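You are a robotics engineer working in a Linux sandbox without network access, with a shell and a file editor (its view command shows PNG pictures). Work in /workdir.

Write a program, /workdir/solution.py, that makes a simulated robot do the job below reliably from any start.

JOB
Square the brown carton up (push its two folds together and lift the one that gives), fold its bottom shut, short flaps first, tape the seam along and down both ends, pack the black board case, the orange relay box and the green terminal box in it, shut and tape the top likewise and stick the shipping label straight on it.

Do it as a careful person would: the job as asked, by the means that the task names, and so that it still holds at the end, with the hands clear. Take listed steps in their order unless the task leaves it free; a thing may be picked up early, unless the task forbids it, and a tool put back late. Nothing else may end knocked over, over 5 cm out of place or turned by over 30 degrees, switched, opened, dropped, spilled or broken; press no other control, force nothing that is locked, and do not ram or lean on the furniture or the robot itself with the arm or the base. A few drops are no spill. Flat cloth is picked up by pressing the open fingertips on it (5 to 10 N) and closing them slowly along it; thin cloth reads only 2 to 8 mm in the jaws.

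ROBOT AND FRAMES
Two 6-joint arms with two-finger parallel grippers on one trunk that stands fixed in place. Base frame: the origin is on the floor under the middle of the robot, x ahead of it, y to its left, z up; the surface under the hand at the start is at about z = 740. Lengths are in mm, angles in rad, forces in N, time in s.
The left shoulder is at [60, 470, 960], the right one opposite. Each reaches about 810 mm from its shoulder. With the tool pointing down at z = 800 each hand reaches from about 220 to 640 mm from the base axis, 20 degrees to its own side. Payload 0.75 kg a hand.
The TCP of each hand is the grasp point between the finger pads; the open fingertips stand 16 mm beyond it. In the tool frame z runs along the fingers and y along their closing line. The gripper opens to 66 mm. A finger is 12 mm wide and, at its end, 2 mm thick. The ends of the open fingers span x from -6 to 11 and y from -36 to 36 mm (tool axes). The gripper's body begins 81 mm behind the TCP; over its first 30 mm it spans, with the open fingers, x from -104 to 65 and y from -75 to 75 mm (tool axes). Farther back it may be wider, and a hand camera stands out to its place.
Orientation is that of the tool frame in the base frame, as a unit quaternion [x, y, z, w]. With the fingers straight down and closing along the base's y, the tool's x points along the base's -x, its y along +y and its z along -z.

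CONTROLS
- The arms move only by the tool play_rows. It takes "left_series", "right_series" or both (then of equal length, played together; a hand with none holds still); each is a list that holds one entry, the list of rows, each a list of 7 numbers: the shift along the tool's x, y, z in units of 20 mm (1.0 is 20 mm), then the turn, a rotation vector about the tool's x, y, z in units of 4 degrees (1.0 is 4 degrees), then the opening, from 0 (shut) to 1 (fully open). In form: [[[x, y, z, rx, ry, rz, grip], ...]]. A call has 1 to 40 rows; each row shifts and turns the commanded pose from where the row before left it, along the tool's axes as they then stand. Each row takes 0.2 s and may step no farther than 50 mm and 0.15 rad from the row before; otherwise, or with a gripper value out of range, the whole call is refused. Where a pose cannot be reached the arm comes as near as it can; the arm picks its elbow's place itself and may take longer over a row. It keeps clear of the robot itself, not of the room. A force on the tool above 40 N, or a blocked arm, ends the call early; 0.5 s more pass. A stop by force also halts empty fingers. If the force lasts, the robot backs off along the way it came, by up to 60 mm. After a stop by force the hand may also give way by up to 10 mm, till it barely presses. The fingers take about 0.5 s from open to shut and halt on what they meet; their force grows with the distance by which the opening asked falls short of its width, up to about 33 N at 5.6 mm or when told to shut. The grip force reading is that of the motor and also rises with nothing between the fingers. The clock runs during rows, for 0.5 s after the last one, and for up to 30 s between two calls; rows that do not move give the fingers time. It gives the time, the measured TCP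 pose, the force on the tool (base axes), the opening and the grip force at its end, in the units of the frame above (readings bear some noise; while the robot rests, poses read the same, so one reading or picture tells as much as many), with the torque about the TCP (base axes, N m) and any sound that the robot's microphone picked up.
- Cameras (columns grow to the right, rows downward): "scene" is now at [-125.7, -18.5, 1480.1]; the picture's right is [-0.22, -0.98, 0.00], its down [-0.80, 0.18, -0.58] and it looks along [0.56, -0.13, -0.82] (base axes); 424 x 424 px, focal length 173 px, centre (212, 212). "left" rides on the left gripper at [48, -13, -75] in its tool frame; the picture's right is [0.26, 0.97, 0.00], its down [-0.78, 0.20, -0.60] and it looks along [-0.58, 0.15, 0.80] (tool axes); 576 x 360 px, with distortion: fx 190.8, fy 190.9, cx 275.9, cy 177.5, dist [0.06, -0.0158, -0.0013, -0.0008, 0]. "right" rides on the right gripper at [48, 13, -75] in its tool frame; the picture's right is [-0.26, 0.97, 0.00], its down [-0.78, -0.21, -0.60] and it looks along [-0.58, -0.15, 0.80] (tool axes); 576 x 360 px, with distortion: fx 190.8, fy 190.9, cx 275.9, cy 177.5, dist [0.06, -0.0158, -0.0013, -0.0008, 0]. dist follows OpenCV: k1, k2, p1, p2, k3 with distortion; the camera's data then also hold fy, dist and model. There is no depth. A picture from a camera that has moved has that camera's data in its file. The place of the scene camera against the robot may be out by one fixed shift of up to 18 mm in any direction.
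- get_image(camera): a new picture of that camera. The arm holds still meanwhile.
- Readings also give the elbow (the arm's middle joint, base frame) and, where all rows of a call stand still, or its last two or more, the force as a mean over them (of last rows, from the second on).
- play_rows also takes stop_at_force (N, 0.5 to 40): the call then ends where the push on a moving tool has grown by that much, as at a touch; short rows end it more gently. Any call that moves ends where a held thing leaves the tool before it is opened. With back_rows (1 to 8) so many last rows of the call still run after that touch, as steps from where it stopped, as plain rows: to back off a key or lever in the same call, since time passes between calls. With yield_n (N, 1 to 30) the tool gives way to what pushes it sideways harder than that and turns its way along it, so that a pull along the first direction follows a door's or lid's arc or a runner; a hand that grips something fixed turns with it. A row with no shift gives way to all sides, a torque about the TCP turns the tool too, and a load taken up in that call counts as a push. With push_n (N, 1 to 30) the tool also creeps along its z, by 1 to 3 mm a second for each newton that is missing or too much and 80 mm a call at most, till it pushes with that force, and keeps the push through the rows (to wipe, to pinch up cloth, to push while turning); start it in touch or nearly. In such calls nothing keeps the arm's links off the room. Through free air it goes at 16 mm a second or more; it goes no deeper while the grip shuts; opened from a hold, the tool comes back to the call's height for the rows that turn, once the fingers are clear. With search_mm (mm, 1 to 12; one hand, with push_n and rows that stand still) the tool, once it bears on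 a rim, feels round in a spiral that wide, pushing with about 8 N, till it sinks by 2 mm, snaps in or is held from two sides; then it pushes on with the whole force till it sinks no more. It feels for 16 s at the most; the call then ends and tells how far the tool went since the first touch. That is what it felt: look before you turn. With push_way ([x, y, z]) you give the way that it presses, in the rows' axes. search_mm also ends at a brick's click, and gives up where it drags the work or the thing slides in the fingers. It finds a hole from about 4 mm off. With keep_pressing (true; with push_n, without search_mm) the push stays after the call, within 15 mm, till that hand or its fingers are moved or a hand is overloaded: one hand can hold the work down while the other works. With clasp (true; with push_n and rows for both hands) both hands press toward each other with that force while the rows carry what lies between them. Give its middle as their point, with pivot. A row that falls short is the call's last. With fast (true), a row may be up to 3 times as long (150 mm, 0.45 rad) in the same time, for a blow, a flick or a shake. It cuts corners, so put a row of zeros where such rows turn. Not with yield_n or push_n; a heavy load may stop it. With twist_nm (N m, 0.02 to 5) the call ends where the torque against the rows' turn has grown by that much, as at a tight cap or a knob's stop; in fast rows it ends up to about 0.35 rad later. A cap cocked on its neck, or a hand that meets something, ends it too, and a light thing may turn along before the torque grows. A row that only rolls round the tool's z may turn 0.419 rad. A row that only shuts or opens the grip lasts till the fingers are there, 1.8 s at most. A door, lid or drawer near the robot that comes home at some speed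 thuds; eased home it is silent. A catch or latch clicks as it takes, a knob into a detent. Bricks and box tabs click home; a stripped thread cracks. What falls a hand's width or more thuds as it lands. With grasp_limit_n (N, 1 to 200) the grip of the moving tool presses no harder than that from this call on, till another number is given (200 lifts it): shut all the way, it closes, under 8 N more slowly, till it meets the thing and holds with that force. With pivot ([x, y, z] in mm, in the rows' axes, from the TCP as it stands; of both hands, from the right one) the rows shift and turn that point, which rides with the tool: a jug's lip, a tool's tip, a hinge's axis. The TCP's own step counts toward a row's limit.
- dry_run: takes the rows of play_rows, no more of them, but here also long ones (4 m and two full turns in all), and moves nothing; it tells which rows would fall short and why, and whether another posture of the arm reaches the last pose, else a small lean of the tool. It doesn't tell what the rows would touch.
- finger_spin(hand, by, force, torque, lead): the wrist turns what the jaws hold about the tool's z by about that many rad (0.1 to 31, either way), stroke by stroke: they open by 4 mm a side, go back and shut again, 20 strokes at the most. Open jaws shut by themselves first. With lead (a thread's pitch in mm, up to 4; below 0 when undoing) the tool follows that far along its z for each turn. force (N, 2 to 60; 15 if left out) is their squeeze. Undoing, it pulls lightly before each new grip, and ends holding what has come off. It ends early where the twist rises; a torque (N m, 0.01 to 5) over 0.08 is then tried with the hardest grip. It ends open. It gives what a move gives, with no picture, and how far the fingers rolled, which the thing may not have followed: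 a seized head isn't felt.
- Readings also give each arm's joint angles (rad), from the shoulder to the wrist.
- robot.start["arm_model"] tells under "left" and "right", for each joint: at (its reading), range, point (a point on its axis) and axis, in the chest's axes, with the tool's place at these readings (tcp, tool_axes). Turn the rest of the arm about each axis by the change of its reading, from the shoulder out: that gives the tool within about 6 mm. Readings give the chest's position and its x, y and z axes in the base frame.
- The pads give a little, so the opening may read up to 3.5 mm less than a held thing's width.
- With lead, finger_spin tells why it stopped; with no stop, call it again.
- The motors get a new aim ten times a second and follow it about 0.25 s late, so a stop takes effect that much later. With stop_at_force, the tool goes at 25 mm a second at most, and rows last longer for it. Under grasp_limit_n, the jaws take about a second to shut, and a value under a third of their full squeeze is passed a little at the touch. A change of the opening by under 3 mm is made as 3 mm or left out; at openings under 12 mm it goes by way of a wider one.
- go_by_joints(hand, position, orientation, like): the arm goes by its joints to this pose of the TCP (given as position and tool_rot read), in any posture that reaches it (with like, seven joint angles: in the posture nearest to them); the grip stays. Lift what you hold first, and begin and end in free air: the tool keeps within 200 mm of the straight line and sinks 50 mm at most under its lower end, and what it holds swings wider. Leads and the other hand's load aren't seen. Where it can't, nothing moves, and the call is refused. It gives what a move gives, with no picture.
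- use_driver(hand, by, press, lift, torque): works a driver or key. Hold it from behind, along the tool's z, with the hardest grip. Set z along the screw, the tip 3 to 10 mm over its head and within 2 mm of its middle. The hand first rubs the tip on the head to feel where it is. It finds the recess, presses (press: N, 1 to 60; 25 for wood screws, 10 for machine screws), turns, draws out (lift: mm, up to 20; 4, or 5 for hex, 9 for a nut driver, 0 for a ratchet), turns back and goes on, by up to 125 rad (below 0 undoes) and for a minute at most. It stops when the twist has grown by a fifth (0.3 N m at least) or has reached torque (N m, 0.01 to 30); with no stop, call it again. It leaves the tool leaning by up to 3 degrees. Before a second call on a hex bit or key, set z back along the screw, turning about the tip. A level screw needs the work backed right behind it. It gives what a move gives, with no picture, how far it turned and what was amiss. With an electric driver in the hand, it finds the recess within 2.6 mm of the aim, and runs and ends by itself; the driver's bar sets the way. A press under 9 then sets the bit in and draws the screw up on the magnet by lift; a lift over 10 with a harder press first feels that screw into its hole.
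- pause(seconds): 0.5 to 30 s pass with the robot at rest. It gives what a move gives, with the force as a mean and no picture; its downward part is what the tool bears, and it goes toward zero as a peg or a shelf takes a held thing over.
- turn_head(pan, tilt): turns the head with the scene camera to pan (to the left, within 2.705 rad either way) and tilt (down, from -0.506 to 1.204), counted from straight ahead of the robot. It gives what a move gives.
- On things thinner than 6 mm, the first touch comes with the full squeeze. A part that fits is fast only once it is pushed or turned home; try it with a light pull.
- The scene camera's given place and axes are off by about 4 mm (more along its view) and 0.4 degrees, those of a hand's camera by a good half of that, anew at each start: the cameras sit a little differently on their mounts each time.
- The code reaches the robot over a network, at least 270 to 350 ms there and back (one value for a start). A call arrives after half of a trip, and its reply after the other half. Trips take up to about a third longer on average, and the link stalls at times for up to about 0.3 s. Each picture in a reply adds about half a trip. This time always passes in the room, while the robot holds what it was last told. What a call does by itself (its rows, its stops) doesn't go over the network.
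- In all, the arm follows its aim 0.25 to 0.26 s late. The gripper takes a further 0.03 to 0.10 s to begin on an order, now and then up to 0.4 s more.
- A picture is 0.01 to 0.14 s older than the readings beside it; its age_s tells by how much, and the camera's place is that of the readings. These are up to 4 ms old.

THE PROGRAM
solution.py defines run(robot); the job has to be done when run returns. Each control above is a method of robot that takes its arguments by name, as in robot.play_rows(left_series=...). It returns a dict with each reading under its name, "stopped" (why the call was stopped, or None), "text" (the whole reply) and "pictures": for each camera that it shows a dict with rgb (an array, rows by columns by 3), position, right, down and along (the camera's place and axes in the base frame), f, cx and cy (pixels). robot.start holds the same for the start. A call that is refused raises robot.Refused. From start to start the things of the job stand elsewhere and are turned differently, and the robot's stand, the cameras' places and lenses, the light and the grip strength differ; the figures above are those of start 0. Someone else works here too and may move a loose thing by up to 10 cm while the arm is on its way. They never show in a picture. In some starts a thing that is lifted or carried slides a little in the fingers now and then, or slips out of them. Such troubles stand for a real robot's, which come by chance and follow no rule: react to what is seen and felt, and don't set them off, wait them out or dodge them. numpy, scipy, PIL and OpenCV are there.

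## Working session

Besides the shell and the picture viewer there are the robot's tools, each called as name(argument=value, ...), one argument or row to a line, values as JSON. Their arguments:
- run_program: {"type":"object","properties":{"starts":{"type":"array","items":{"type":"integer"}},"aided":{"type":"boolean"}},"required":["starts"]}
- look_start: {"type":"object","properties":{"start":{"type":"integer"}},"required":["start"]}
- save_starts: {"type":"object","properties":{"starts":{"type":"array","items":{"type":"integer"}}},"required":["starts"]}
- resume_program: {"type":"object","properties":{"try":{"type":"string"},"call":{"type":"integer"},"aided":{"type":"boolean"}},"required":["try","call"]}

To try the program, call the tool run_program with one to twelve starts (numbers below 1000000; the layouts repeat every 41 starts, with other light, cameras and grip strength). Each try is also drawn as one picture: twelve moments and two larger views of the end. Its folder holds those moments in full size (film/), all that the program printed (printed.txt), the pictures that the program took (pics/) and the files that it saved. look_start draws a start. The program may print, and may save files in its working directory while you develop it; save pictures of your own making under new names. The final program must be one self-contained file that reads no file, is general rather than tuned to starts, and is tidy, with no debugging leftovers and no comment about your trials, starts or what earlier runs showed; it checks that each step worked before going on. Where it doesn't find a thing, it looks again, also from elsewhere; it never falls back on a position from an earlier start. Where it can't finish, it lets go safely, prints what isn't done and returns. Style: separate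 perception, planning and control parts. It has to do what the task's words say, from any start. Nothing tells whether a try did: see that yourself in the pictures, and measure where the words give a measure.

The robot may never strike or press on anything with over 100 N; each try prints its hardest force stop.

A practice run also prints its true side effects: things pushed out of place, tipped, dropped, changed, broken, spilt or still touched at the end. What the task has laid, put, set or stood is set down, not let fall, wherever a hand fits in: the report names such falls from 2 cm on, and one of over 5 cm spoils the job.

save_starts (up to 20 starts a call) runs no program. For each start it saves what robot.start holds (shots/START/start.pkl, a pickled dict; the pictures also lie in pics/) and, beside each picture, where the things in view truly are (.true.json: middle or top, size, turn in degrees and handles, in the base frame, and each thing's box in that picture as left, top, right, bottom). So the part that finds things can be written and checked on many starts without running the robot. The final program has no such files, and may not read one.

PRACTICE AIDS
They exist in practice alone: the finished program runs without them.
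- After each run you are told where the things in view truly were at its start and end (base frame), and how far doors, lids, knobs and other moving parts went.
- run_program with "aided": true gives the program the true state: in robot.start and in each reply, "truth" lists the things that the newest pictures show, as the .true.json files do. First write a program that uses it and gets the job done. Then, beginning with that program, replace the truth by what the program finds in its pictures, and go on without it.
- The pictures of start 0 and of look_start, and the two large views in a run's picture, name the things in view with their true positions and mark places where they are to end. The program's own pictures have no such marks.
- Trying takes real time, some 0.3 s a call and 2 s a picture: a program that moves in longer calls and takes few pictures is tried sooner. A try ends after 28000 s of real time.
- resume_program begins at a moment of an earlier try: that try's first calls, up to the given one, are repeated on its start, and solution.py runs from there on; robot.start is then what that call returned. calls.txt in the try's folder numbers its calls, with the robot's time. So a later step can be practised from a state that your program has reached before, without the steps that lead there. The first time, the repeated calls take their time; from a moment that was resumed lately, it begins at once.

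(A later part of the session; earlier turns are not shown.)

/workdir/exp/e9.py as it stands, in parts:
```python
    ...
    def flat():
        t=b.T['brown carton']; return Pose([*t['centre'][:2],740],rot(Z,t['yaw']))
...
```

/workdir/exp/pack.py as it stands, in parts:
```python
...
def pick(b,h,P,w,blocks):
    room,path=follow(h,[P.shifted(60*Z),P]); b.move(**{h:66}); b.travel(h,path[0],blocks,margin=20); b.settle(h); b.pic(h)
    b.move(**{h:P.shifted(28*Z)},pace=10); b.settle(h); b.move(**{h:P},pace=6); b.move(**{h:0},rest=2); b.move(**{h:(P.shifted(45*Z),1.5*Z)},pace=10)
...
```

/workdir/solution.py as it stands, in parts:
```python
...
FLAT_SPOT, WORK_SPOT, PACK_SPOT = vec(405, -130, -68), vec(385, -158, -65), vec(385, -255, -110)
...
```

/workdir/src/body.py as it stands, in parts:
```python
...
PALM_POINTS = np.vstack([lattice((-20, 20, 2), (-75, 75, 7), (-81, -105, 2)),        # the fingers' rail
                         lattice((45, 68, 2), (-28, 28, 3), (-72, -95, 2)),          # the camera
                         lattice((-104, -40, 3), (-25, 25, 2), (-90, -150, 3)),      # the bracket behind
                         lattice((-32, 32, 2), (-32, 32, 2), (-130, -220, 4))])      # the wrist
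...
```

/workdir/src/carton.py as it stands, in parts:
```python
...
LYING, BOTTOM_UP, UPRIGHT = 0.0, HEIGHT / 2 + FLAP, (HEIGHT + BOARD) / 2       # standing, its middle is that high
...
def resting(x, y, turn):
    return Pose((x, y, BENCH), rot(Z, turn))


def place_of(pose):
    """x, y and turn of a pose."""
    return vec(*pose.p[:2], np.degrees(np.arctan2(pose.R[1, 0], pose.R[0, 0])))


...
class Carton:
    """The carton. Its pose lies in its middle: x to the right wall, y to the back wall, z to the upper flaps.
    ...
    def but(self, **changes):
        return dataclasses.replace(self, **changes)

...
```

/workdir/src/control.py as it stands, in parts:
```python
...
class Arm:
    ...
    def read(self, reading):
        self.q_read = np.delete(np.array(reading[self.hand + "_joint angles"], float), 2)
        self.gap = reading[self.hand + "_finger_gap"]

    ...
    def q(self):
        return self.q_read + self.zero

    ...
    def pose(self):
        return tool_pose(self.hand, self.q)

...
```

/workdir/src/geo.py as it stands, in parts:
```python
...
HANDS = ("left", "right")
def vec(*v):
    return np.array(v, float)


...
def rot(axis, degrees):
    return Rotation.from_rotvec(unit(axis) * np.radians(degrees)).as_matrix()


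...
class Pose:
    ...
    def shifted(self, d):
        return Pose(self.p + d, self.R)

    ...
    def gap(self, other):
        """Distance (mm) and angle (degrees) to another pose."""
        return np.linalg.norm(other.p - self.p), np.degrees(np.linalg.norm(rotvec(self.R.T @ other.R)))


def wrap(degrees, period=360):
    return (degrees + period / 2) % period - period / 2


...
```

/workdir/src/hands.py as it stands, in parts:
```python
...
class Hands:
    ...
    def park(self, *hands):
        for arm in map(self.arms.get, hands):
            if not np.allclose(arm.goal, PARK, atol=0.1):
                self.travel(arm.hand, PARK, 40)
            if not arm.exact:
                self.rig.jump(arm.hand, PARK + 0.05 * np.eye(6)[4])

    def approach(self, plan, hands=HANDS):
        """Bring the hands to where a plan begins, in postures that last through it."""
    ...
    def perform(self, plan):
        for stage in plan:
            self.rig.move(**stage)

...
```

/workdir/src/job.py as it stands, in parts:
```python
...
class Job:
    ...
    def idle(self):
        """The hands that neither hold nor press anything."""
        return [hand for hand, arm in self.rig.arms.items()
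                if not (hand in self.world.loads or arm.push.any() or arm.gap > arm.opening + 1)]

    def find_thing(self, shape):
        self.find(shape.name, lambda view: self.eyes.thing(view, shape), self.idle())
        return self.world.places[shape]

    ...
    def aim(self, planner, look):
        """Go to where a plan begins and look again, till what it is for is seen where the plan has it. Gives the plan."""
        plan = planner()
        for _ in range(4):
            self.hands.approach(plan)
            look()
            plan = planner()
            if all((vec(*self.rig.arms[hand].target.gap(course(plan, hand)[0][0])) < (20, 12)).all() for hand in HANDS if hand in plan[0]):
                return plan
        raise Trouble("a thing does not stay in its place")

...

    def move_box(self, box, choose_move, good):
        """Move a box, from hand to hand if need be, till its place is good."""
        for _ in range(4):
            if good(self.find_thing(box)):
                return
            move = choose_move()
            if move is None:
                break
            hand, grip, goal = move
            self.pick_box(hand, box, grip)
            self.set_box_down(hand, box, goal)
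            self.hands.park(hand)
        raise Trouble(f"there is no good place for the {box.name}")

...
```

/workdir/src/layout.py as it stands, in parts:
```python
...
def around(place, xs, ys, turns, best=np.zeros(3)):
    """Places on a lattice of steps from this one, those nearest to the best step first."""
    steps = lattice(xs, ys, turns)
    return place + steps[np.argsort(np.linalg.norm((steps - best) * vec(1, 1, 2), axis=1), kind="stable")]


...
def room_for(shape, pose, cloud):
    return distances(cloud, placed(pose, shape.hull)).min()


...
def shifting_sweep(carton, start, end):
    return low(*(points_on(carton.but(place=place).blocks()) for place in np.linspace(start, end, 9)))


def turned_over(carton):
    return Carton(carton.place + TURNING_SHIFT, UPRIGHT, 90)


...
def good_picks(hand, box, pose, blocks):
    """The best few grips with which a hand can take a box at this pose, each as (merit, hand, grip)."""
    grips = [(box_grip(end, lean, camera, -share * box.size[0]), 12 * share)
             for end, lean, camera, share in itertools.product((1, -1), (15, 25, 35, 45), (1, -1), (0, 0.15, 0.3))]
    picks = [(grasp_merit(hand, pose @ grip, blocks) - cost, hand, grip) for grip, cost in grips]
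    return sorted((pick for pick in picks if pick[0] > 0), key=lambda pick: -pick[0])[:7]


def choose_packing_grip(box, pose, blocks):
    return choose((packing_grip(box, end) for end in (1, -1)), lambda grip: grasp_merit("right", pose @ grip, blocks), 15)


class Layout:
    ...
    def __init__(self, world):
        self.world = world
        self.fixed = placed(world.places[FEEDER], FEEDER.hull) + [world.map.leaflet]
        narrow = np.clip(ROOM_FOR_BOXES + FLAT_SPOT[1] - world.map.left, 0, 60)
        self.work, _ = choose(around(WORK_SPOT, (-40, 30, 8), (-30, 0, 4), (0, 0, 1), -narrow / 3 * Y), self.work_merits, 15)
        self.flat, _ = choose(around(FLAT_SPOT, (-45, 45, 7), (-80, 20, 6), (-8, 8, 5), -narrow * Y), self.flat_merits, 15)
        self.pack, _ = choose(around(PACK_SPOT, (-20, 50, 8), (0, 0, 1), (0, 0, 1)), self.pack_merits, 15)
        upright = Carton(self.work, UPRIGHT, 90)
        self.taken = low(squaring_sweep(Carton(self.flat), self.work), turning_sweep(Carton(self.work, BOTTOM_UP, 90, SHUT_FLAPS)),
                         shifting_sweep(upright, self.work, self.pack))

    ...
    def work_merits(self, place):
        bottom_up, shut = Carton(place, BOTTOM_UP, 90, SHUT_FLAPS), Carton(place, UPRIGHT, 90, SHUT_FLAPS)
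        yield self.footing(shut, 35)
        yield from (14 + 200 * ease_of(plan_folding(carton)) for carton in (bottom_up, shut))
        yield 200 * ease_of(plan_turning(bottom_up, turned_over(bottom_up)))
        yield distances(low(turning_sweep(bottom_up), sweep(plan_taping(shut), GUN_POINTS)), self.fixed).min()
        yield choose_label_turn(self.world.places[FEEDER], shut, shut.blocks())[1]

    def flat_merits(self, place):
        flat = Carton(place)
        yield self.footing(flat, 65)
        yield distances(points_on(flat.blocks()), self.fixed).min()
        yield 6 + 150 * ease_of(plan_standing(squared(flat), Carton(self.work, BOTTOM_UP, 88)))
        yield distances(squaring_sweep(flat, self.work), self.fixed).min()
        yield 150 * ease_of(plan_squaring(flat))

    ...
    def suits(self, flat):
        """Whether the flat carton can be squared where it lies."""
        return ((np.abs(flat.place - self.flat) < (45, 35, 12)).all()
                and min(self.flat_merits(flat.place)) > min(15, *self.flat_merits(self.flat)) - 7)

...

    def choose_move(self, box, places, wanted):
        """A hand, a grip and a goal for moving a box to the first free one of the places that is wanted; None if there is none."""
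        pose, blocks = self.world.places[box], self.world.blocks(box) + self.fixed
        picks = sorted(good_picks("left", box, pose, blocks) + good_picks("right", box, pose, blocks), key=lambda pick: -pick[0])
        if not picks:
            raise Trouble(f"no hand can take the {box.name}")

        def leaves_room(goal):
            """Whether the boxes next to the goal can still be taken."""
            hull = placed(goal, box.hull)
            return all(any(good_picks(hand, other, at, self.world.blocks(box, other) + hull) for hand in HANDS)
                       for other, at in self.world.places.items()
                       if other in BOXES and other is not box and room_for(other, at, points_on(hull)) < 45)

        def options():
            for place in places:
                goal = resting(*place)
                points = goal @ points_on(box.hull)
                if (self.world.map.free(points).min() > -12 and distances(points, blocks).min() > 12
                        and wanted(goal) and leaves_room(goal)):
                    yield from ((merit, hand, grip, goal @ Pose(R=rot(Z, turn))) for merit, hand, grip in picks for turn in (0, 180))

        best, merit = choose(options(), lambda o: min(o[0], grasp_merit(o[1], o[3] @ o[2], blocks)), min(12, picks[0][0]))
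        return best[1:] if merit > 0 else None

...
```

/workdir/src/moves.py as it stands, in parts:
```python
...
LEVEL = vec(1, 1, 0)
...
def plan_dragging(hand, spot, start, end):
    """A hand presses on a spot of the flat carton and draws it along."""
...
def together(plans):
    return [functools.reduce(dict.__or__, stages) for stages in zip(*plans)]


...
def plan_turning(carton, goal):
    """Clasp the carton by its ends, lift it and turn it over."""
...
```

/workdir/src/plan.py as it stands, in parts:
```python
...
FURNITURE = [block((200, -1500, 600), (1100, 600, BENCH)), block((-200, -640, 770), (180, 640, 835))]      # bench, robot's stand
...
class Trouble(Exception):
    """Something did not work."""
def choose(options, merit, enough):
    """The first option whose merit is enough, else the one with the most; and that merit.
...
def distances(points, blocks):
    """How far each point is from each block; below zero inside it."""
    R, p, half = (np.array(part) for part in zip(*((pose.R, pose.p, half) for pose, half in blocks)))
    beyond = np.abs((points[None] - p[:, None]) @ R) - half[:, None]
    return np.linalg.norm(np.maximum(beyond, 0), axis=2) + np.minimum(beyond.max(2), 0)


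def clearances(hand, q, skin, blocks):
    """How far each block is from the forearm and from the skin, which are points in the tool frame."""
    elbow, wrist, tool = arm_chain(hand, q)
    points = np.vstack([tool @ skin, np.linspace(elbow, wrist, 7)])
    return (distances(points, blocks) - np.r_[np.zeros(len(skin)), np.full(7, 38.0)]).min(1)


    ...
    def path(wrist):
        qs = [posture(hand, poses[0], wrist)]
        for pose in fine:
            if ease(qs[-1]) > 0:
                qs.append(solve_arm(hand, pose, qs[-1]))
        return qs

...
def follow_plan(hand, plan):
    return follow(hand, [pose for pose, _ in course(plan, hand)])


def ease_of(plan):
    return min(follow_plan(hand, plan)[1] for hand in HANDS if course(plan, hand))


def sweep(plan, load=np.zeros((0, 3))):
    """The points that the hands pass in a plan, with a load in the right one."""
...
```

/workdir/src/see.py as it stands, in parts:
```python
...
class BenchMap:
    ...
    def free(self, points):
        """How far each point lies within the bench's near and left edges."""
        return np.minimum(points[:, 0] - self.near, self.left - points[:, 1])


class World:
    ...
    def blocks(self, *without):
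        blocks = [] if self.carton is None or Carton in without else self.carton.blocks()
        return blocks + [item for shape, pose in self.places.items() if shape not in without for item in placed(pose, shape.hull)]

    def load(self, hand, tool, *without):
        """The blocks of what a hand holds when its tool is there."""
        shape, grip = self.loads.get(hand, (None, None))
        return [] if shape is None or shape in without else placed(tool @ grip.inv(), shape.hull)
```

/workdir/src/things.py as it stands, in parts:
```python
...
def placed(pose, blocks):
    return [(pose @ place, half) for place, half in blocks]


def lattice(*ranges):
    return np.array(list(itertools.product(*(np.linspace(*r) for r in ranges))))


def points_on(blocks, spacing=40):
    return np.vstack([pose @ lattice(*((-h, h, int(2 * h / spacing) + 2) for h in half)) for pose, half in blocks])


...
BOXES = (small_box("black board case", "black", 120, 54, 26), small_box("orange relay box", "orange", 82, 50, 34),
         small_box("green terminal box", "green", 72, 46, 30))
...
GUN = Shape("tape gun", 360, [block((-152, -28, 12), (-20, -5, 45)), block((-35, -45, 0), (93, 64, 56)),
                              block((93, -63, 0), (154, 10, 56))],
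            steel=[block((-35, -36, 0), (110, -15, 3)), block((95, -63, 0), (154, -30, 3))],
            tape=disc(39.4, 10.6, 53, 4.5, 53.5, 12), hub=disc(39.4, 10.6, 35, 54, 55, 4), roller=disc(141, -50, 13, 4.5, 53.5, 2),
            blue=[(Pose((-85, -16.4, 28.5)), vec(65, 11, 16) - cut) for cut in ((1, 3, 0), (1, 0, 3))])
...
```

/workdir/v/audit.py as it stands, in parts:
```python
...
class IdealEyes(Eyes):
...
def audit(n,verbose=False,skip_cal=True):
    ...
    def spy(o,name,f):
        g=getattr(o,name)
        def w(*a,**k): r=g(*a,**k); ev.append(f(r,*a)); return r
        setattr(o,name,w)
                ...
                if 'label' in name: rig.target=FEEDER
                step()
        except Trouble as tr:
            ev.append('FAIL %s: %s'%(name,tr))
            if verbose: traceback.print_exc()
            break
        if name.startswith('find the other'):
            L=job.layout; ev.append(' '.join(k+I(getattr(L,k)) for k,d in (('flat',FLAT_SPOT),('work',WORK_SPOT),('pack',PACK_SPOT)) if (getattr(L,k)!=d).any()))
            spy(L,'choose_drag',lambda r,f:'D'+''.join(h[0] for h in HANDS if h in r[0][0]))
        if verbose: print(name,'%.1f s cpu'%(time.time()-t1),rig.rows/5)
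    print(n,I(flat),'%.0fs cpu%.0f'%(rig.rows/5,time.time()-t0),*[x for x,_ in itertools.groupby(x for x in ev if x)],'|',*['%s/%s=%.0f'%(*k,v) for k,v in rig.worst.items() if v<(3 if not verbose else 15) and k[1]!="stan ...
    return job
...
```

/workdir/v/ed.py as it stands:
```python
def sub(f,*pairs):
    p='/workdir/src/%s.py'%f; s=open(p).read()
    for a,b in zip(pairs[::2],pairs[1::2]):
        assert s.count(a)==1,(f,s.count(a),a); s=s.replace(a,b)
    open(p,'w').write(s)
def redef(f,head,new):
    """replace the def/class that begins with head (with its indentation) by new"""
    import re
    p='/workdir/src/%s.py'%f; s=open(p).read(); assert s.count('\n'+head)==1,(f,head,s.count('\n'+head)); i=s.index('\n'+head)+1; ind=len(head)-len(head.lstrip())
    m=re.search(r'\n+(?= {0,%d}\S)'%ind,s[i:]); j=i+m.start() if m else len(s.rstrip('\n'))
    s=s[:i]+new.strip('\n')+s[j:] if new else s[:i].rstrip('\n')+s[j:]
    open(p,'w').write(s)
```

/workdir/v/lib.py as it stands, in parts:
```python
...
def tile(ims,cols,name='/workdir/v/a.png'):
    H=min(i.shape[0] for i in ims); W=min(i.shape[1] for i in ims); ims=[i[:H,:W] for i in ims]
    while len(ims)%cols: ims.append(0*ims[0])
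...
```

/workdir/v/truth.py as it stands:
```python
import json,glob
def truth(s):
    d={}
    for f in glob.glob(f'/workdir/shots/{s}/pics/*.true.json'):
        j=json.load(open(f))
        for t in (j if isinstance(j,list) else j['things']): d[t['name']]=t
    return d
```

```bash
cd /workdir && cat > v/d1.py <<'E'
import sys; sys.path.insert(0,'/workdir/v')
from audit import *
import lib
for n in map(int,sys.argv[1:]):
    job=audit(n); L=job.layout; W=job.world; flat=W.carton
    print(' flat',flat.place,'goal',L.flat,'near',W.map.near,'left',W.map.left, [round(m) for m in L.flat_merits(flat.place)],[round(m) for m in L.flat_merits(L.flat)])
    goal=Carton(L.flat); turn=wrap(goal.place[2]-flat.place[2]); shift=LEVEL*(goal.pose.p-flat.pose.p)
    end=goal.place
    for hand in HANDS:
        for spot in lattice((-70,220,6),(-80,80,3),(7,7,1)):
            plan=plan_dragging(hand,spot,flat.place,end); ends=np.array([resting(*p)@spot for p in (flat.place,end)]); path,room=follow_plan(hand,plan)
            if room>0: print('  ',hand,spot[:2],ends[:,:2].ravel(),'room %.2f q3 %.2f free %.0f fixed %.0f'%(room,min(q[2] for q in path),W.map.free(ends).min(),distances(sweep(plan),L.fixed).min()))
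E
python3 v/d1.py 0 2>&1 | cut -c1-200
```

```text
0 (450 -180 -90) 37s cpu2 flat(435 -190 -72) work(415 -180 -65) pack(435 -255 -110) Dr FAIL square the carton up: no hand can drag the flat carton |
 flat [ 458.2 -186.3  -90. ] goal [ 435. -190.  -72.] near 345.0 left 235.0 [69, 107, -6, 48, 0] [19, 128, 49, 118, 18]
   left [-70. -80.] [ 378.2 -116.3  337.3 -148.1] room 0.12 q3 1.16 free -8 fixed 160
   left [-70.   0.] [ 458.2 -116.3  413.4 -123.4] room 0.11 q3 0.90 free 68 fixed 96
   right [-70. -80.] [ 378.2 -116.3  337.3 -148.1] room 0.16 q3 1.84 free -8 fixed 226
   right [-70.   0.] [ 458.2 -116.3  413.4 -123.4] room 0.07 q3 1.73 free 68 fixed 189
   right [-12. -80.] [ 378.2 -174.3  355.2 -203.3] room 0.21 q3 1.96 free 10 fixed 258
   right [-12.   0.] [ 458.2 -174.3  431.3 -178.6] room 0.13 q3 1.83 free 86 fixed 221
   right [-12.  80.] [ 538.2 -174.3  507.4 -153.9] room 0.04 q3 1.68 free 162 fixed 197
   right [ 46. -80.] [ 378.2 -232.3  373.1 -258.5] room 0.17 q3 2.11 free 28 fixed 296
   right [46.  0.] [ 458.2 -232.3  449.2 -233.7] room 0.19 q3 1.92 free 104 fixed 262
   right [46. 80.] [ 538.2 -232.3  525.3 -209. ] room 0.08 q3 1.76 free 180 fixed 228
   right [104. -80.] [ 378.2 -290.3  391.1 -313.6] room 0.15 q3 2.23 free 33 fixed 342
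   right [104.   0.] [ 458.2 -290.3  467.1 -288.9] room 0.22 q3 1.96 free 113 fixed 301
   right [104.  80.] [ 538.2 -290.3  543.2 -264.2] room 0.09 q3 1.77 free 193 fixed 228
   right [162. -80.] [ 378.2 -348.3  409.  -368.8] room 0.10 q3 2.24 free 33 fixed 351
   right [162.   0.] [ 458.2 -348.3  485.1 -344.1] room 0.22 q3 1.94 free 113 fixed 284
   right [162.  80.] [ 538.2 -348.3  561.1 -319.3] room 0.09 q3 1.76 free 193 fixed 211
   right [220. -80.] [ 378.2 -406.3  426.9 -424. ] room 0.07 q3 2.22 free 33 fixed 337
   right [220.   0.] [ 458.2 -406.3  503.  -399.2] room 0.20 q3 1.91 free 113 fixed 268
   right [220.  80.] [ 538.2 -406.3  579.1 -374.5] room 0.07 q3 1.73 free 193 fixed 195
```

```bash
cd /workdir && ./lg 58_17 e | cut -c1-150 | tail -30; grep '^@' runs/058_start17/log.txt; ls -la --time-style=full-iso runs/058_start17 | head -20; du -sh runs; df -h . | tail -1
```

```text
* layout (420 -130 -68) (385 -158 -65) (385 -255 -110)
@5 tape its bottom (#178, 438 s, cpu 27)
!#199 L(352 -112 930) e(-7 -5 -1)1 F(-2 3 28) R(509 -429 999) e(-0 3 1)3 F(3 -7 -3) g22.4 FT=-2 heard: rip
!#200 L(352 -112 929) e(-7 -5 -1)1 F(-2 4 27) R(508 -428 973) e(-1 4 -1)3 F(3 -6 1) g22.8 heard: rip
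!#202 L(352 -112 929) e(-7 -5 -1)1 F(-4 5 23) R(466 -334 1119) e(12 -26 -8)7 F(9 1 -7) g21.8 heard: snap
!#208 L(352 -112 930) e(-7 -5 -1)1 F(-2 3 23) R(456 -311 1118) e(1 -2 -0)4 F(1 -1 9) g21.8 heard: rip
!#209 L(352 -112 930) e(-7 -5 -1)1 F(-3 3 24) R(455 -309 1107) e(-2 6 -4)4 F(-0 1 5) g21.8 heard: rip
!#210 L(352 -112 930) e(-7 -5 -1)1 F(-2 3 24) R(417 -225 1106) e(-1 3 -4)3 F(-2 -6 2) g21.8 |carton (316 -191 864) y-67 t90 heard: rip, rip, rip
!#217 L(405 -37 928) e(1 -3 -0)1 F(2 -2 21) R(380 -135 1109) e(1 0 -1)2 F(-0 -8 4) g21.8 |carton (309 -179 869) y-67 t90 heard: rip, rip
!#225 L(408 -34 928) e(4 0 -1)1 F(0 -1 21) R(275 108 1033) e(2 -0 7)2 F(-2 23 -5) g22.1 heard: rip
!#226 L(409 -33 929) e(5 1 -0)1 F(0 -2 21) R(283 104 1003) e(9 -4 1)2 F(-2 2 1) g22.1 |carton (314 -193 864) y-66 t90 heard: rip
!#229 L(405 -36 929) e(1 -2 0)1 F(2 -0 21) R(302 43 1064) e(1 -0 -0)2 F(1 8 -9) g22.1 heard: snap
@6 turn it over (#251, 629 s, cpu 32)
*256 thing orange(410 100 119) err(-3 3 0) NO s0.44 s0.46
@12 tape its top (#484, 1178 s, cpu 49)
!#511 L(357 -111 855) e(-11 -6 -1)1 F(-6 8 28) R(547 -414 922) e(-1 4 -1)2 F(3 -6 1) g22.8 heard: rip
!#512 L(357 -111 855) e(-11 -6 -1)1 F(-6 9 27) R(546 -412 896) e(-1 6 -3)2 F(-2 -6 2) g23.1 heard: rip, snap, rip
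!#520 L(357 -111 855) e(-11 -7 -1)1 F(-4 5 28) R(485 -304 1042) e(2 -4 -2)5 F(2 1 8) g21.8 heard: snap, rip, rip
!#521 L(357 -111 855) e(-11 -7 -1)1 F(-5 6 28) R(485 -305 1030) e(-1 1 -6)4 F(0 -1 7) g21.8 heard: rip
!#522 L(357 -111 856) e(-11 -7 -1)1 F(-5 7 28) R(439 -225 1032) e(-2 -2 -4)3 F(-2 -5 3) g21.8 heard: rip, rip, rip
!#529 L(410 -35 855) e(1 -0 0)1 F(-3 3 21) R(399 -141 1034) e(5 -4 -2)2 F(-1 -7 5) g21.8 heard: rip, rip
!#539 L(411 -34 854) e(2 1 -0)1 F(3 -3 21) R(269 93 952) e(4 -2 1)1 F(-3 13 -8) g22.4 heard: rip
!#540 L(411 -33 854) e(2 2 -0)1 F(-7 4 22) R(270 92 923) e(5 -3 -4)1 F(-4 1 1) g22.4 heard: rip, snap, rip
!#541 L(410 -33 854) e(2 2 -1)1 F(-5 4 23) R(271 93 906) e(5 -2 -3)1 F(-3 -3 1) g22.8 heard: rip
!#543 L(410 -34 854) e(1 1 -1)1 F(-1 2 20) R(297 35 995) e(-2 2 -4)2 F(0 12 -10) g22.4 heard: snap
@14 stick the label on (#579, 1413 s, cpu 56)
*581 thing label(560 114 -0) err(-1 4 -0) NO s0.50 s0.52
@15 clear the hands (#622, 1538 s, cpu 61)
! The carton is packed, taped and labelled.
@end (#624, 1548 s, cpu 61)
@0 find the carton and learn the arms (#0, 0 s, cpu 0)
@1 find the other things (#42, 126 s, cpu 8)
@2 square the carton up (#49, 126 s, cpu 13)
@3 stand it bottom up (#128, 320 s, cpu 22)
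@4 fold its bottom shut (#141, 351 s, cpu 24)
@5 tape its bottom (#178, 438 s, cpu 27)
@6 turn it over (#251, 629 s, cpu 32)
@7 open it wide (#281, 709 s, cpu 36)
@8 pack the black board case (#313, 785 s, cpu 39)
@9 pack the orange relay box (#356, 882 s, cpu 41)
@10 pack the green terminal box (#393, 972 s, cpu 43)
@11 fold its top shut (#430, 1061 s, cpu 45)
@12 tape its top (#484, 1178 s, cpu 49)
@13 put the tape gun back (#565, 1377 s, cpu 54)
@14 stick the label on (#579, 1413 s, cpu 56)
@15 clear the hands (#622, 1538 s, cpu 61)
@end (#624, 1548 s, cpu 61)
total 92584
drwxr-xr-x  4 agent agent     4096 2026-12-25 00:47:08.683147222 +0000 .
drwxr-xr-x 65 agent agent     4096 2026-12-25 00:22:23.839084594 +0000 ..
-rw-r--r--  1 agent agent 93607834 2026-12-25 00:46:06.564908355 +0000 calls.pkl
-rw-r--r--  1 agent agent    13838 1970-01-01 00:00:00.000000000 +0000 calls.txt
drwxr-xr-x  2 agent agent     4096 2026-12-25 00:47:08.463147212 +0000 film
-rw-r--r--  1 agent agent   979066 1970-01-01 00:00:00.000000000 +0000 film.png
-rw-r--r--  1 agent agent    35030 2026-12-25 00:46:06.564908355 +0000 log.txt
drwxr-xr-x  2 agent agent    12288 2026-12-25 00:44:18.453968468 +0000 pics
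-rw-r--r--  1 agent agent       49 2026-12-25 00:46:06.564908355 +0000 printed.txt
-rw-r--r--  1 agent agent   120893 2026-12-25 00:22:23.765488360 +0000 solution.py
1.9G	runs
/dev/vda        252G  3.5G   78G   5% /
```

```bash
cd /workdir && python3 - <<'E'
import pickle,numpy as np
np.set_printoptions(precision=0,suppress=True)
L=pickle.load(open('v/layouts.pkl','rb'))
for n in sorted(L): 
    f,P=L[n][:2]; print(n,f,*[k.split()[0][:2]+str(np.array(v)) for k,v in P.items()])
E
```

```text
0 [ 450. -180.  -90.] la[674.  88.  12.] ta[ 546. -591.   12.] bl[493. 175. 113.] or[392.  33.  25.] gr[487.  38.  93.]
1 [ 418. -218.  -87.] la[531. 122. -16.] ta[ 465. -541.  -17.] bl[353. 134.  -2.] or[302. -62.   3.] gr[477. -44. 149.]
2 [406. -92. -72.] la[637. 164.  14.] ta[ 523. -535.  -12.] bl[478. 258.  63.] or[364. 118. 155.] gr[520. 112. 104.]
3 [ 346. -207.  -80.] la[489.  15.  16.] ta[ 478. -644.    9.] bl[338.  92.  98.] or[440. 148.  10.] gr[301. -30. 121.]
4 [ 496. -122.  -99.] la[536.  81. -10.] ta[ 439. -586.   15.] bl[390. 217.  64.] or[317. -20.  74.] gr[375.  92.   0.]
5 [ 473.  -55. -125.] la[620. 202.  -4.] ta[ 457. -410.   10.] bl[379. 306.  -4.] or[345. 143.  80.] gr[443. 199.  -1.]
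6 [ 437. -142.  -65.] la[586.  99.  -9.] ta[ 466. -501.  -10.] bl[430. 187. 167.] or[333.  73.  68.] gr[437.  68. 112.]
7 [400. -83. -77.] la[607. 175.  -4.] ta[ 420. -442.    6.] bl[318. 342.  -4.] or[460. 283.  -7.] gr[444. 175. 124.]
8 [ 483. -268.  -84.] la[603.   3.   3.] ta[ 556. -605.  -17.] bl[434.   8. 139.] or[564. 131. 112.] gr[ 357. -128.   68.]
9 [ 370. -145.  -67.] la[525.  81. -12.] ta[ 432. -573.   16.] bl[525. 217.  16.] or[300.  46.  89.] gr[395.  30.   9.]
10 [ 428. -145.  -91.] la[561. 110.   0.] ta[ 451. -551.    5.] bl[349. 218. 153.] or[420.  93. 160.] gr[513. 223.  39.]
11 [427. -75. -76.] la[588. 183.  21.] ta[ 448. -522.   21.] bl[395. 215.   0.] or[300.  88. 104.] gr[416. 120.  66.]
12 [ 473. -225.  -75.] la[566.  50.  14.] ta[ 485. -568.   19.] bl[528. 189. 157.] or[337.  73. 104.] gr[430.  10. 145.]
13 [ 464. -186.  -88.] la[634.  30.  11.] ta[ 633. -648.   -5.] bl[363. 132.  16.] or[372. -15.  -5.] gr[513.  -6.  87.]
14 [ 378 -259   12] la[587.  83. -16.] ta[ 457. -522.    6.] bl[381. 112.  83.] or[350. -22. 111.] gr[444. -53.  -6.]
15 [ 442. -185.  -73.] la[540. 126.  31.] ta[ 481. -546.   18.] bl[344. 224.  29.] or[315.  67.  87.] gr[406. 107. 143.]
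16 [324. -88. -86.] la[583.  61.  -8.] ta[ 420. -571.   16.] bl[475. 242. 162.] or[315.  87.  19.] gr[448. 124. 107.]
17 [ 426. -135.  -90.] la[561. 110.   0.] ta[ 449. -538.    4.] bl[479. 236. 173.] or[369.  72.  -6.] gr[343. 199.  76.]
18 [ 421. -145.  -87.] la[615. 101. -34.] ta[ 480. -499.   -5.] bl[372. 210. 111.] or[312.  43.  75.] gr[395.  57.  79.]
19 [ 524. -215.  -94.] la[556. 120.  28.] ta[ 480. -652.   13.] bl[368. 152.  82.] or[337. -22. 137.] gr[503. -28.  80.]
20 [ 392 -149   22] la[548. 133.   7.] ta[ 457. -520.    5.] bl[424. 207.  90.] or[310.  66.  21.] gr[424.  63. 153.]
21 [ 426. -119.  -79.] la[591. 235.  17.] ta[ 439. -499.   11.] bl[347. 242.  90.] or[460.  88. 133.] gr[325. 111. 138.]
22 [ 423. -130.  -72.] la[592.  59.  -9.] ta[ 482. -542.    3.] bl[453. 217.  -1.] or[362. 132.  -1.] gr[466. 100.  34.]
23 [ 472. -130.  -94.] la[598. 120. -10.] ta[ 458. -537.   13.] bl[433. 200.   0.] or[312.  -5.  70.] gr[425.  67.  43.]
24 [484. -84. -90.] la[611. 160.   0.] ta[ 513. -485.    5.] bl[440. 242. 120.] or[448. 135.   0.] gr[562. 278.  48.]
25 [ 474. -302.  -66.] la[627. -13.  17.] ta[ 495. -650.  -10.] bl[505.  21.  70.] or[347.  53.  14.] gr[ 480. -101.  162.]
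26 [ 431. -120.  -99.] la[561. 110.   0.] ta[ 456. -533.    5.] bl[355. 220.  -7.] or[347.  73. 118.] gr[450.  78. 140.]
27 [ 584. -263.  -95.] la[571. -39.  -8.] ta[ 532. -630.   12.] bl[594. 112. 122.] or[412. -83. 157.] gr[373.  26. 128.]
28 [374. -68. -69.] la[597.  68.  -7.] ta[ 458. -461.    9.] bl[520. 240.  69.] or[330. 123. 101.] gr[413. 149. 104.]
29 [ 441. -152.  -97.] la[640. 200.   0.] ta[ 561. -526.    1.] bl[367. 217.  74.] or[327.  78. 134.] gr[505. 131. 112.]
30 [514. -64. -93.] la[552. 152.   0.] ta[ 452. -453.   22.] bl[355. 262.  52.] or[347. 103.  56.] gr[496. 269. 156.]
31 [ 423. -150. -104.] la[577. 100. -39.] ta[ 553. -555.    3.] bl[443. 165.  88.] or[292.  83.  85.] gr[438.  45.  -5.]
32 [412. -83. -63.] la[670. 198. -15.] ta[ 488. -405.  -12.] bl[390. 312.  88.] or[532. 279.  65.] gr[439. 167.  25.]
33 [422. -37. -89.] la[560. 213.   0.] ta[ 449. -441.    5.] bl[415. 325. 151.] or[297. 113.   0.] gr[427. 158.  73.]
34 [ 344. -156.  -86.] la[631.  95.  -5.] ta[ 499. -526.  -13.] bl[477. 195. 152.] or[332. 205.  50.] gr[425.  85. 104.]
35 [ 362. -175.  -94.] la[573.   8. -17.] ta[ 460. -649.    0.] bl[437. 106.  91.] or[314. 125.  -6.] gr[337. -16.  -6.]
36 [ 475 -185  -90] la[611.  60.   0.] ta[ 497. -597.    5.] bl[400. 170.  12.] or[327. -32.   1.] gr[449.  57.   2.]
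37 [ 496. -176.  -93.] la[611. 110.   0.] ta[ 507. -558.    4.] bl[471. 202. 155.] or[349.  86. 155.] gr[343. 217. 123.]
38 [ 530. -212. -116.] la[638.  39.  18.] ta[ 473. -580.   15.] bl[439. 117.  59.] or[337. -98. 102.] gr[654. 182.  92.]
39 [ 366. -113.  -76.] la[549.  86.   2.] ta[ 486. -568.   13.] bl[482. 232.   5.] or[344. 221. 157.] gr[398.  99.   7.]
```

```bash
cd /workdir && python3 - <<'E'
import sys; sys.path.insert(0,'v')
from ed import *
redef('layout','    def choose_drag(','''
    def drags(self, flat):
        """Places to which one stroke might bring the flat carton, the best first. To be turned, it must be in both hands' reach."""
        turn, middle = np.clip(wrap(self.flat[2] - flat.place[2]), -45, 45), flat.pose.p
        home, shared = (LEVEL * (Carton(place).pose.p - middle) for place in (self.flat, vec(self.flat[0], -100, self.flat[2])))

        def moved(shift, degrees):
            return flat.but(place=place_of(resting(*flat.place).turned(rot(Z, degrees), middle).shifted(shift)))

        strokes = ([(home, 0), (home / 2, 0)] if self.suits(moved(home, 0)) else
                   [(shift, share * turn) for share in (1, 0.5) for shift in (home, shared, home / 2, 0)] + [(shared, 0), (shared / 2, 0)])
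        return [moved(*stroke) for stroke in strokes if np.linalg.norm(stroke[0]) > 8 or abs(stroke[1]) > 2]

    def choose_drag(self, flat):
        """The next stroke that brings the flat carton nearer to its place, as a plan; and the carton after it."""
        boxes, least = self.world.blocks(Carton, GUN), min(distances(points_on(flat.blocks()), self.fixed).min() - 2, 5)

        def strokes(hand, end):
            for spot in lattice((-90, 240, 7), (-95, 95, 5), (7, 7, 1)):
                plan, ends = plan_dragging(hand, spot, flat.place, end), np.array([resting(*p) @ spot for p in (flat.place, end)])
                path, room = follow_plan(hand, plan)
                if room > 0.06 and min(q[2] for q in path) > 0.8 and self.world.map.free(ends).min() > 15:
                    cloud = sweep(plan)
                    if distances(cloud, self.fixed).min() > 8:
                        yield plan, ends, 150 * (distances(cloud, boxes).min() < 12) + 600 * max(0, 0.15 - room, 1 - path[0][2])

        def merit(group):
            ends, cost = np.array([ends for _, ends, _ in group]), sum(cost for *_, cost in group)
            apart = (ends[0] - ends[-1])[:, 1].min()
            return apart - np.linalg.norm(ends[:, 0].mean(0) - flat.pose.p) - cost if len(group) == 1 or apart > 110 else -np.inf

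        for end in self.drags(flat):
            if distances(shifting_sweep(flat, flat.place, end.place), self.fixed).min() > least:
                options, turned = [list(strokes(hand, end.place)) for hand in HANDS], flat.pose.gap(end.pose)[1] > 1
                group, _ = choose(itertools.product(*options) if turned else zip(sum(options, [])), merit, np.inf)
                if group:
                    return together([plan for plan, *_ in group]), end
        raise Trouble("no hand can drag the flat carton")
''')
E
v/aud 0 3 4 14 19 20 27 31 35 38
```

```text
0 (450 -180 -90) 1124s cpu13 flat(435 -190 -72) work(415 -180 -65) pack(435 -255 -110) Dlr o:R(400 70 90) b:L(395 -50 135) o:L(395 -35 155) g:L(380 -35 155) | square up/q3 left=2
3 (346 -207 -80) 688s cpu15 flat(360 -210 -68) work(345 -190 -65) Dlr g:R(520 -110 30) FAIL pack the green terminal box: no hand can take the green terminal box | turnver/stand left=-19
4 (496 -122 -99) 1169s cpu13 flat(405 -150 -68) Dlr o:L(300 170 -90) Dlr |
14 (378 -259 12) 1205s cpu11 flat(405 -190 -68) work(385 -180 -65) Dlr Gs o:L(460 30 180) Dlr g:R(540 -30 30) g:R(335 -35 -25) |
19 (524 -215 -94) 1188s cpu10 flat(405 -190 -68) work(385 -180 -65) Dlr o:L(420 50 180) g:R(560 -10 60) Dr g:R(335 -35 -25) |
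20 (392 -149 22) 1171s cpu10 Dlr o:L(360 130 150) |
27 (584 -263 -95) 17s cpu1 flat(405 -210 -64) work(385 -180 -65) pack(395 -255 -110) FAIL square the carton up: no hand can drag the flat carton |
31 (423 -150 -104) 1138s cpu12 flat(390 -190 -72) work(385 -170 -65) Dlr o:L(340 130 150) |
35 (362 -175 -94) 1139s cpu13 flat(405 -190 -68) work(385 -180 -65) Dlr g:L(520 130 0) |
38 (530 -212 -116) 695s cpu13 flat(405 -190 -68) work(365 -190 -65) Dlr Gs o:L(500 30 120) FAIL pack the green terminal box: no hand can take the green terminal box | square up/q3 left=-3 turnver/stand left=-3
```

```bash
cd /workdir && timeout 560 python3 v/audit.py 3 38 2 13 25 27 | cut -c1-330
```

```text
3 (346 -207 -80) 688s cpu15 flat(360 -210 -68) work(345 -190 -65) Dlr g:R(520 -110 30) G(478 -644 9)s G(420 -640 -10)12 b:L(335 -35 155) o:L(335 -35 -25) FAIL pack the green terminal box: no hand can take the green terminal box | turnver/stand left=-19
38 (530 -212 -116) 695s cpu13 flat(405 -190 -68) work(365 -190 -65) Dlr G(473 -580 15)s o:L(500 30 120) G(460 -660 -10)12 b:L(350 -35 155) o:L(335 -35 155) FAIL pack the green terminal box: no hand can take the green terminal box | square up/q3 left=-3 turnver/stand left=-3
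2 (406 -92 -72) 645s cpu5 Dr G(523 -535 -12)s G(440 -620 0)12 b:L(350 -35 155) o:L(335 -35 155) FAIL pack the green terminal box: no hand can take the green terminal box |
13 (464 -186 -88) 707s cpu7 flat(405 -190 -68) work(395 -190 -65) pack(395 -255 -110) Dlr g:R(500 10 90) o:L(480 110 0) G(633 -648 -5)s G(460 -640 -10)12 b:L(365 -35 155) o:L(350 -35 -25) FAIL pack the green terminal box: no hand can take the green terminal box |
25 (474 -302 -66) 568s cpu11 flat(405 -190 -68) work(415 -190 -65) pack(405 -255 -110) Dr G(495 -650 -10)s g:R(620 -150 -150) G(520 -660 -10)s G(480 -640 -10)12 o:L(400 70 90) FAIL pack the black board case: no hand can take the black board case |
27 (584 -263 -95) 17s cpu1 flat(405 -210 -64) work(385 -180 -65) pack(395 -255 -110) FAIL square the carton up: no hand can drag the flat carton |
```

View /workdir/v/a.png

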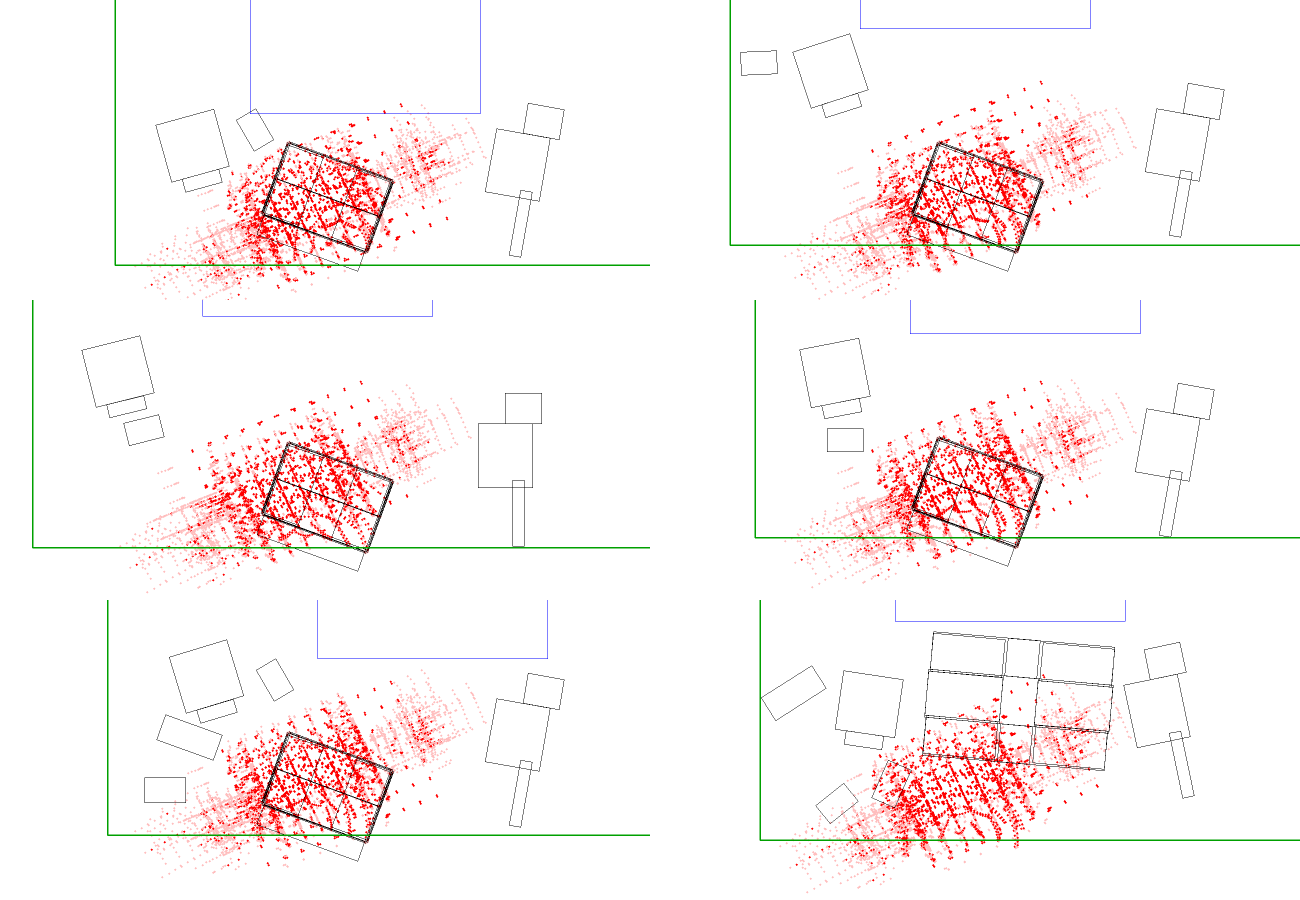

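```bash
cd /workdir && python3 - <<'E'
import sys; sys.path.insert(0,'v')
from ed import *
sub('layout','''                   [(shift, share * turn) for share in (1, 0.5) for shift in (home, shared, home / 2, 0)] + [(shared, 0), (shared / 2, 0)])
''','''                   [(shift, share * turn) for share in (1, 0.5) for shift in (home, shared, home / 2, 0)]
                   + [(shift, 0) for shift in (shared, home, home * X, shared / 2)])
''',
'''        yield 200 * ease_of(plan_turning(bottom_up, turned_over(bottom_up)))
''','''        turning = plan_turning(bottom_up, turned_over(bottom_up))
        yield from (200 * ease_of(turning), 10 + distances(sweep(turning), FURNITURE[1:]).min())
''',
'around(WORK_SPOT, (-40, 30, 8), (-30, 0, 4), (0, 0, 1), -narrow / 3 * Y)','around(WORK_SPOT, (-40, 30, 8), (-30, 0, 4), (-6, 0, 2), -narrow / 3 * Y)',
'''        if not picks:
            raise Trouble(f"no hand can take the {box.name}")

''','''        later = self.world.blocks(box, Carton) + self.fixed + Carton(self.pack, UPRIGHT, 90).blocks()

''',
'''            """Whether the boxes next to the goal can still be taken."""
            hull = placed(goal, box.hull)
            return all(any(good_picks(hand, other, at, self.world.blocks(box, other) + hull) for hand in HANDS)
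                       for other, at in self.world.places.items()
                       if other in BOXES and other is not box and room_for(other, at, points_on(hull)) < 45)
''','''            """Whether the box at the goal, and those next to it, can be taken again."""
            hull = placed(goal, box.hull)
            return pick_merit(box, goal, later) > 3 and all(
                pick_merit(other, at, self.world.blocks(box, other) + hull) > 0 for other, at in self.world.places.items()
                if other in BOXES and other is not box and room_for(other, at, points_on(hull)) < 45)
''',
'''def choose_packing_grip(''','''def pick_merit(box, pose, blocks):
    return max((pick[0] for hand in HANDS for pick in good_picks(hand, box, pose, blocks)), default=0)


def choose_packing_grip(''',
'''    def choose_move(self''','''    def choose_nudge(self, box):
        """A stroke that drags a box, which no hand can take, to where one can; and the box's pose after it."""
        pose, blocks = self.world.places[box], self.world.blocks(box) + self.fixed
        start, hull = place_of(pose), points_on(box.hull)

        def merit(option):
            hand, end, spot = option
            way = np.vstack([resting(*place) @ hull for place in np.linspace(start, end, 8)])
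            yield 8 + 4 * (distances(way, blocks).min() - min(distances(pose @ hull, blocks).min(), 10))
            yield 18 + self.world.map.free(resting(*end) @ hull).min()
            plan = plan_dragging(hand, spot, start, end)
            path, room = follow_plan(hand, plan)
            yield min(100 * room, np.degrees(path[0][2]) - 35) if room > 0 else -1
            yield min(distances(sweep(plan), blocks).min(), clearances(hand, path[0], PALM_POINTS, blocks).min())
            yield pick_merit(box, resting(*end), blocks)

        options = itertools.product(around(start, (-160, 60, 12), (-140, 140, 15), (0, 0, 1)), HANDS,
                                    box.size * lattice((-0.25, 0.25, 3), (0, 0, 1), (1, 1, 1))[[1, 0, 2]])
        (hand, end, spot), most = choose(((hand, end, spot) for end, hand, spot in options), merit, 7.5)
        if most <= 0:
            raise Trouble(f"no hand can take the {box.name}")
        return plan_dragging(hand, spot, start, end), resting(*end)

    def choose_move(self''')
sub('job','''        for _ in range(4):
            if good(self.find_thing(box)):
                return
            move = choose_move()
''','''        for _ in range(6):
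            pose = self.find_thing(box)
            if good(pose):
                return
            if not pick_merit(box, pose, self.world.blocks(box) + self.layout.fixed):
                self.nudge(box)
                continue
            move = choose_move()
''',
'''    def move_box(self''','''    def nudge(self, box):
        pose, (plan, goal) = self.world.places[box], self.layout.choose_nudge(box)
        self.hands.approach(plan)
        if self.find_thing(box).gap(pose)[0] < 10:
            self.hands.perform(plan[1:])
            self.world.places[box] = goal
        self.hands.park(*self.idle())

    def move_box(self''')
s=open('v/audit.py').read()
s=s.replace("            spy(L,'choose_drag'","            spy(L,'choose_nudge',lambda r,b:(setattr(rig,'target',b),'N%s:%s%s'%(b.name[0],list(r[0][0])[0][0],I(place_of(r[1]))))[1]); spy(L,'choose_drag'")
open('v/audit.py','w').write(s)
E
v/aud 3 38 2 13 25 27
```

```text
3 (346 -207 -80) 1141s cpu20 flat(360 -210 -68) work(345 -190 -71) Dlr g:L(540 150 180) | stick on/stand left=-3
38 (530 -212 -116) 1178s cpu23 flat(405 -190 -68) work(365 -190 -65) Dlr Gs o:L(500 30 120) Ng:l(594 142 92) g:L(350 -35 135) | square up/q3 left=-3 turnver/stand left=-3
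2 (406 -92 -72) 1122s cpu11 Dr Ng:l(500 92 104) |
13 (464 -186 -88) 1167s cpu14 flat(405 -190 -68) work(395 -190 -65) pack(395 -255 -110) Dlr g:R(480 30 90) o:L(500 110 -30) |
25 (474 -302 -66) 1197s cpu24 flat(405 -190 -68) work(415 -190 -65) pack(405 -255 -110) Dr Gs g:R(620 -150 -120) o:L(400 70 90) Nb:r(485 21 70) b:R(365 -35 -25) g:R(350 -35 155) |
27 (584 -263 -95) 72s cpu2 flat(405 -210 -64) work(385 -180 -65) pack(395 -255 -110) Dr o:R(460 50 -150) FAIL square the carton up: no hand can drag the flat carton |
```

```bash
cd /workdir && cat > v/d1.py <<'E'
import sys; sys.path.insert(0,'/workdir/v')
from audit import *
import lib
for n in map(int,sys.argv[1:]):
    job=audit(n); L=job.layout; W=job.world; flat=W.carton
    print(' flat',flat.place,'goal',L.flat,'near',W.map.near,'left',W.map.left, [round(m) for m in L.flat_merits(flat.place)],[round(m) for m in L.flat_merits(L.flat)])
    for e in L.drags(flat):
        end=e.place; print(end,distances(shifting_sweep(flat,flat.place,end),L.fixed).min())
    end=L.drags(flat)[0].place
    for hand in HANDS[:1]:
        for spot in lattice((-90, 240, 7), (-95, 95, 5), (7, 7, 1)):
            plan=plan_dragging(hand,spot,flat.place,end); ends=np.array([resting(*p)@spot for p in (flat.place,end)]); path,room=follow_plan(hand,plan)
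            if room>0: print('  ',hand,spot[:2],ends[:,:2].ravel(),'room %.2f q3 %.2f free %.0f fixed %.0f'%(room,min(q[2] for q in path),W.map.free(ends).min(),distances(sweep(plan),L.fixed).min()))
E
python3 v/d1.py 27 2>&1 | cut -c1-200; python3 - <<'E'
import sys; sys.path.insert(0,'/workdir/v')
from lib import *
tile([cv2.resize(start(n)['pictures']['scene']['rgb'][60:300,70:400],None,fx=2,fy=2,interpolation=cv2.INTER_CUBIC) for n in (27,3,14,25)],2)
E
```

```text
27 (584 -263 -95) 72s cpu3 flat(405 -210 -64) work(385 -180 -65) pack(395 -255 -110) Dr o:R(460 50 -150) FAIL square the carton up: no hand can drag the flat carton |
 flat [ 444.4 -202.7  -95. ] goal [ 405. -210.  -64.] near 300.0 left 180.0 [78, 7, -28, -2, -150] [27, 19, 73, 16, 20]
[ 405. -210.  -64.] -6.502749136568582
[ 405. -100.  -64.] -11.528276661728796
[ 405. -210.  -64.] -6.502749136568582
[ 405. -210.  -64.] -6.502749136568582
[ 424.2 -203.7  -79.5] -6.502749136568582
[424.2 -93.7 -79.5] -10.271894780438743
[ 424.2 -203.7  -79.5] -6.502749136568582
[ 424.2 -203.7  -79.5] -6.502749136568582
[444.4 -92.7 -95. ] -9.015512899148689
[ 444.4 -147.7  -95. ] -7.7591310178586355
   left [-90. -95.] [ 357.6 -104.8  280.2 -170.8] room 0.07 q3 1.16 free -20 fixed 59
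   left [-90.  -47.5] [ 404.9 -108.9  322.9 -149.9] room 0.12 q3 1.18 free 23 fixed 31
   left [-90.   0.] [ 452.2 -113.   365.5 -129.1] room 0.13 q3 0.96 free 66 fixed 6
   left [-35.  -47.5] [ 400.1 -163.7  347.  -199.4] room 0.00 q3 0.69 free 47 fixed 27
```

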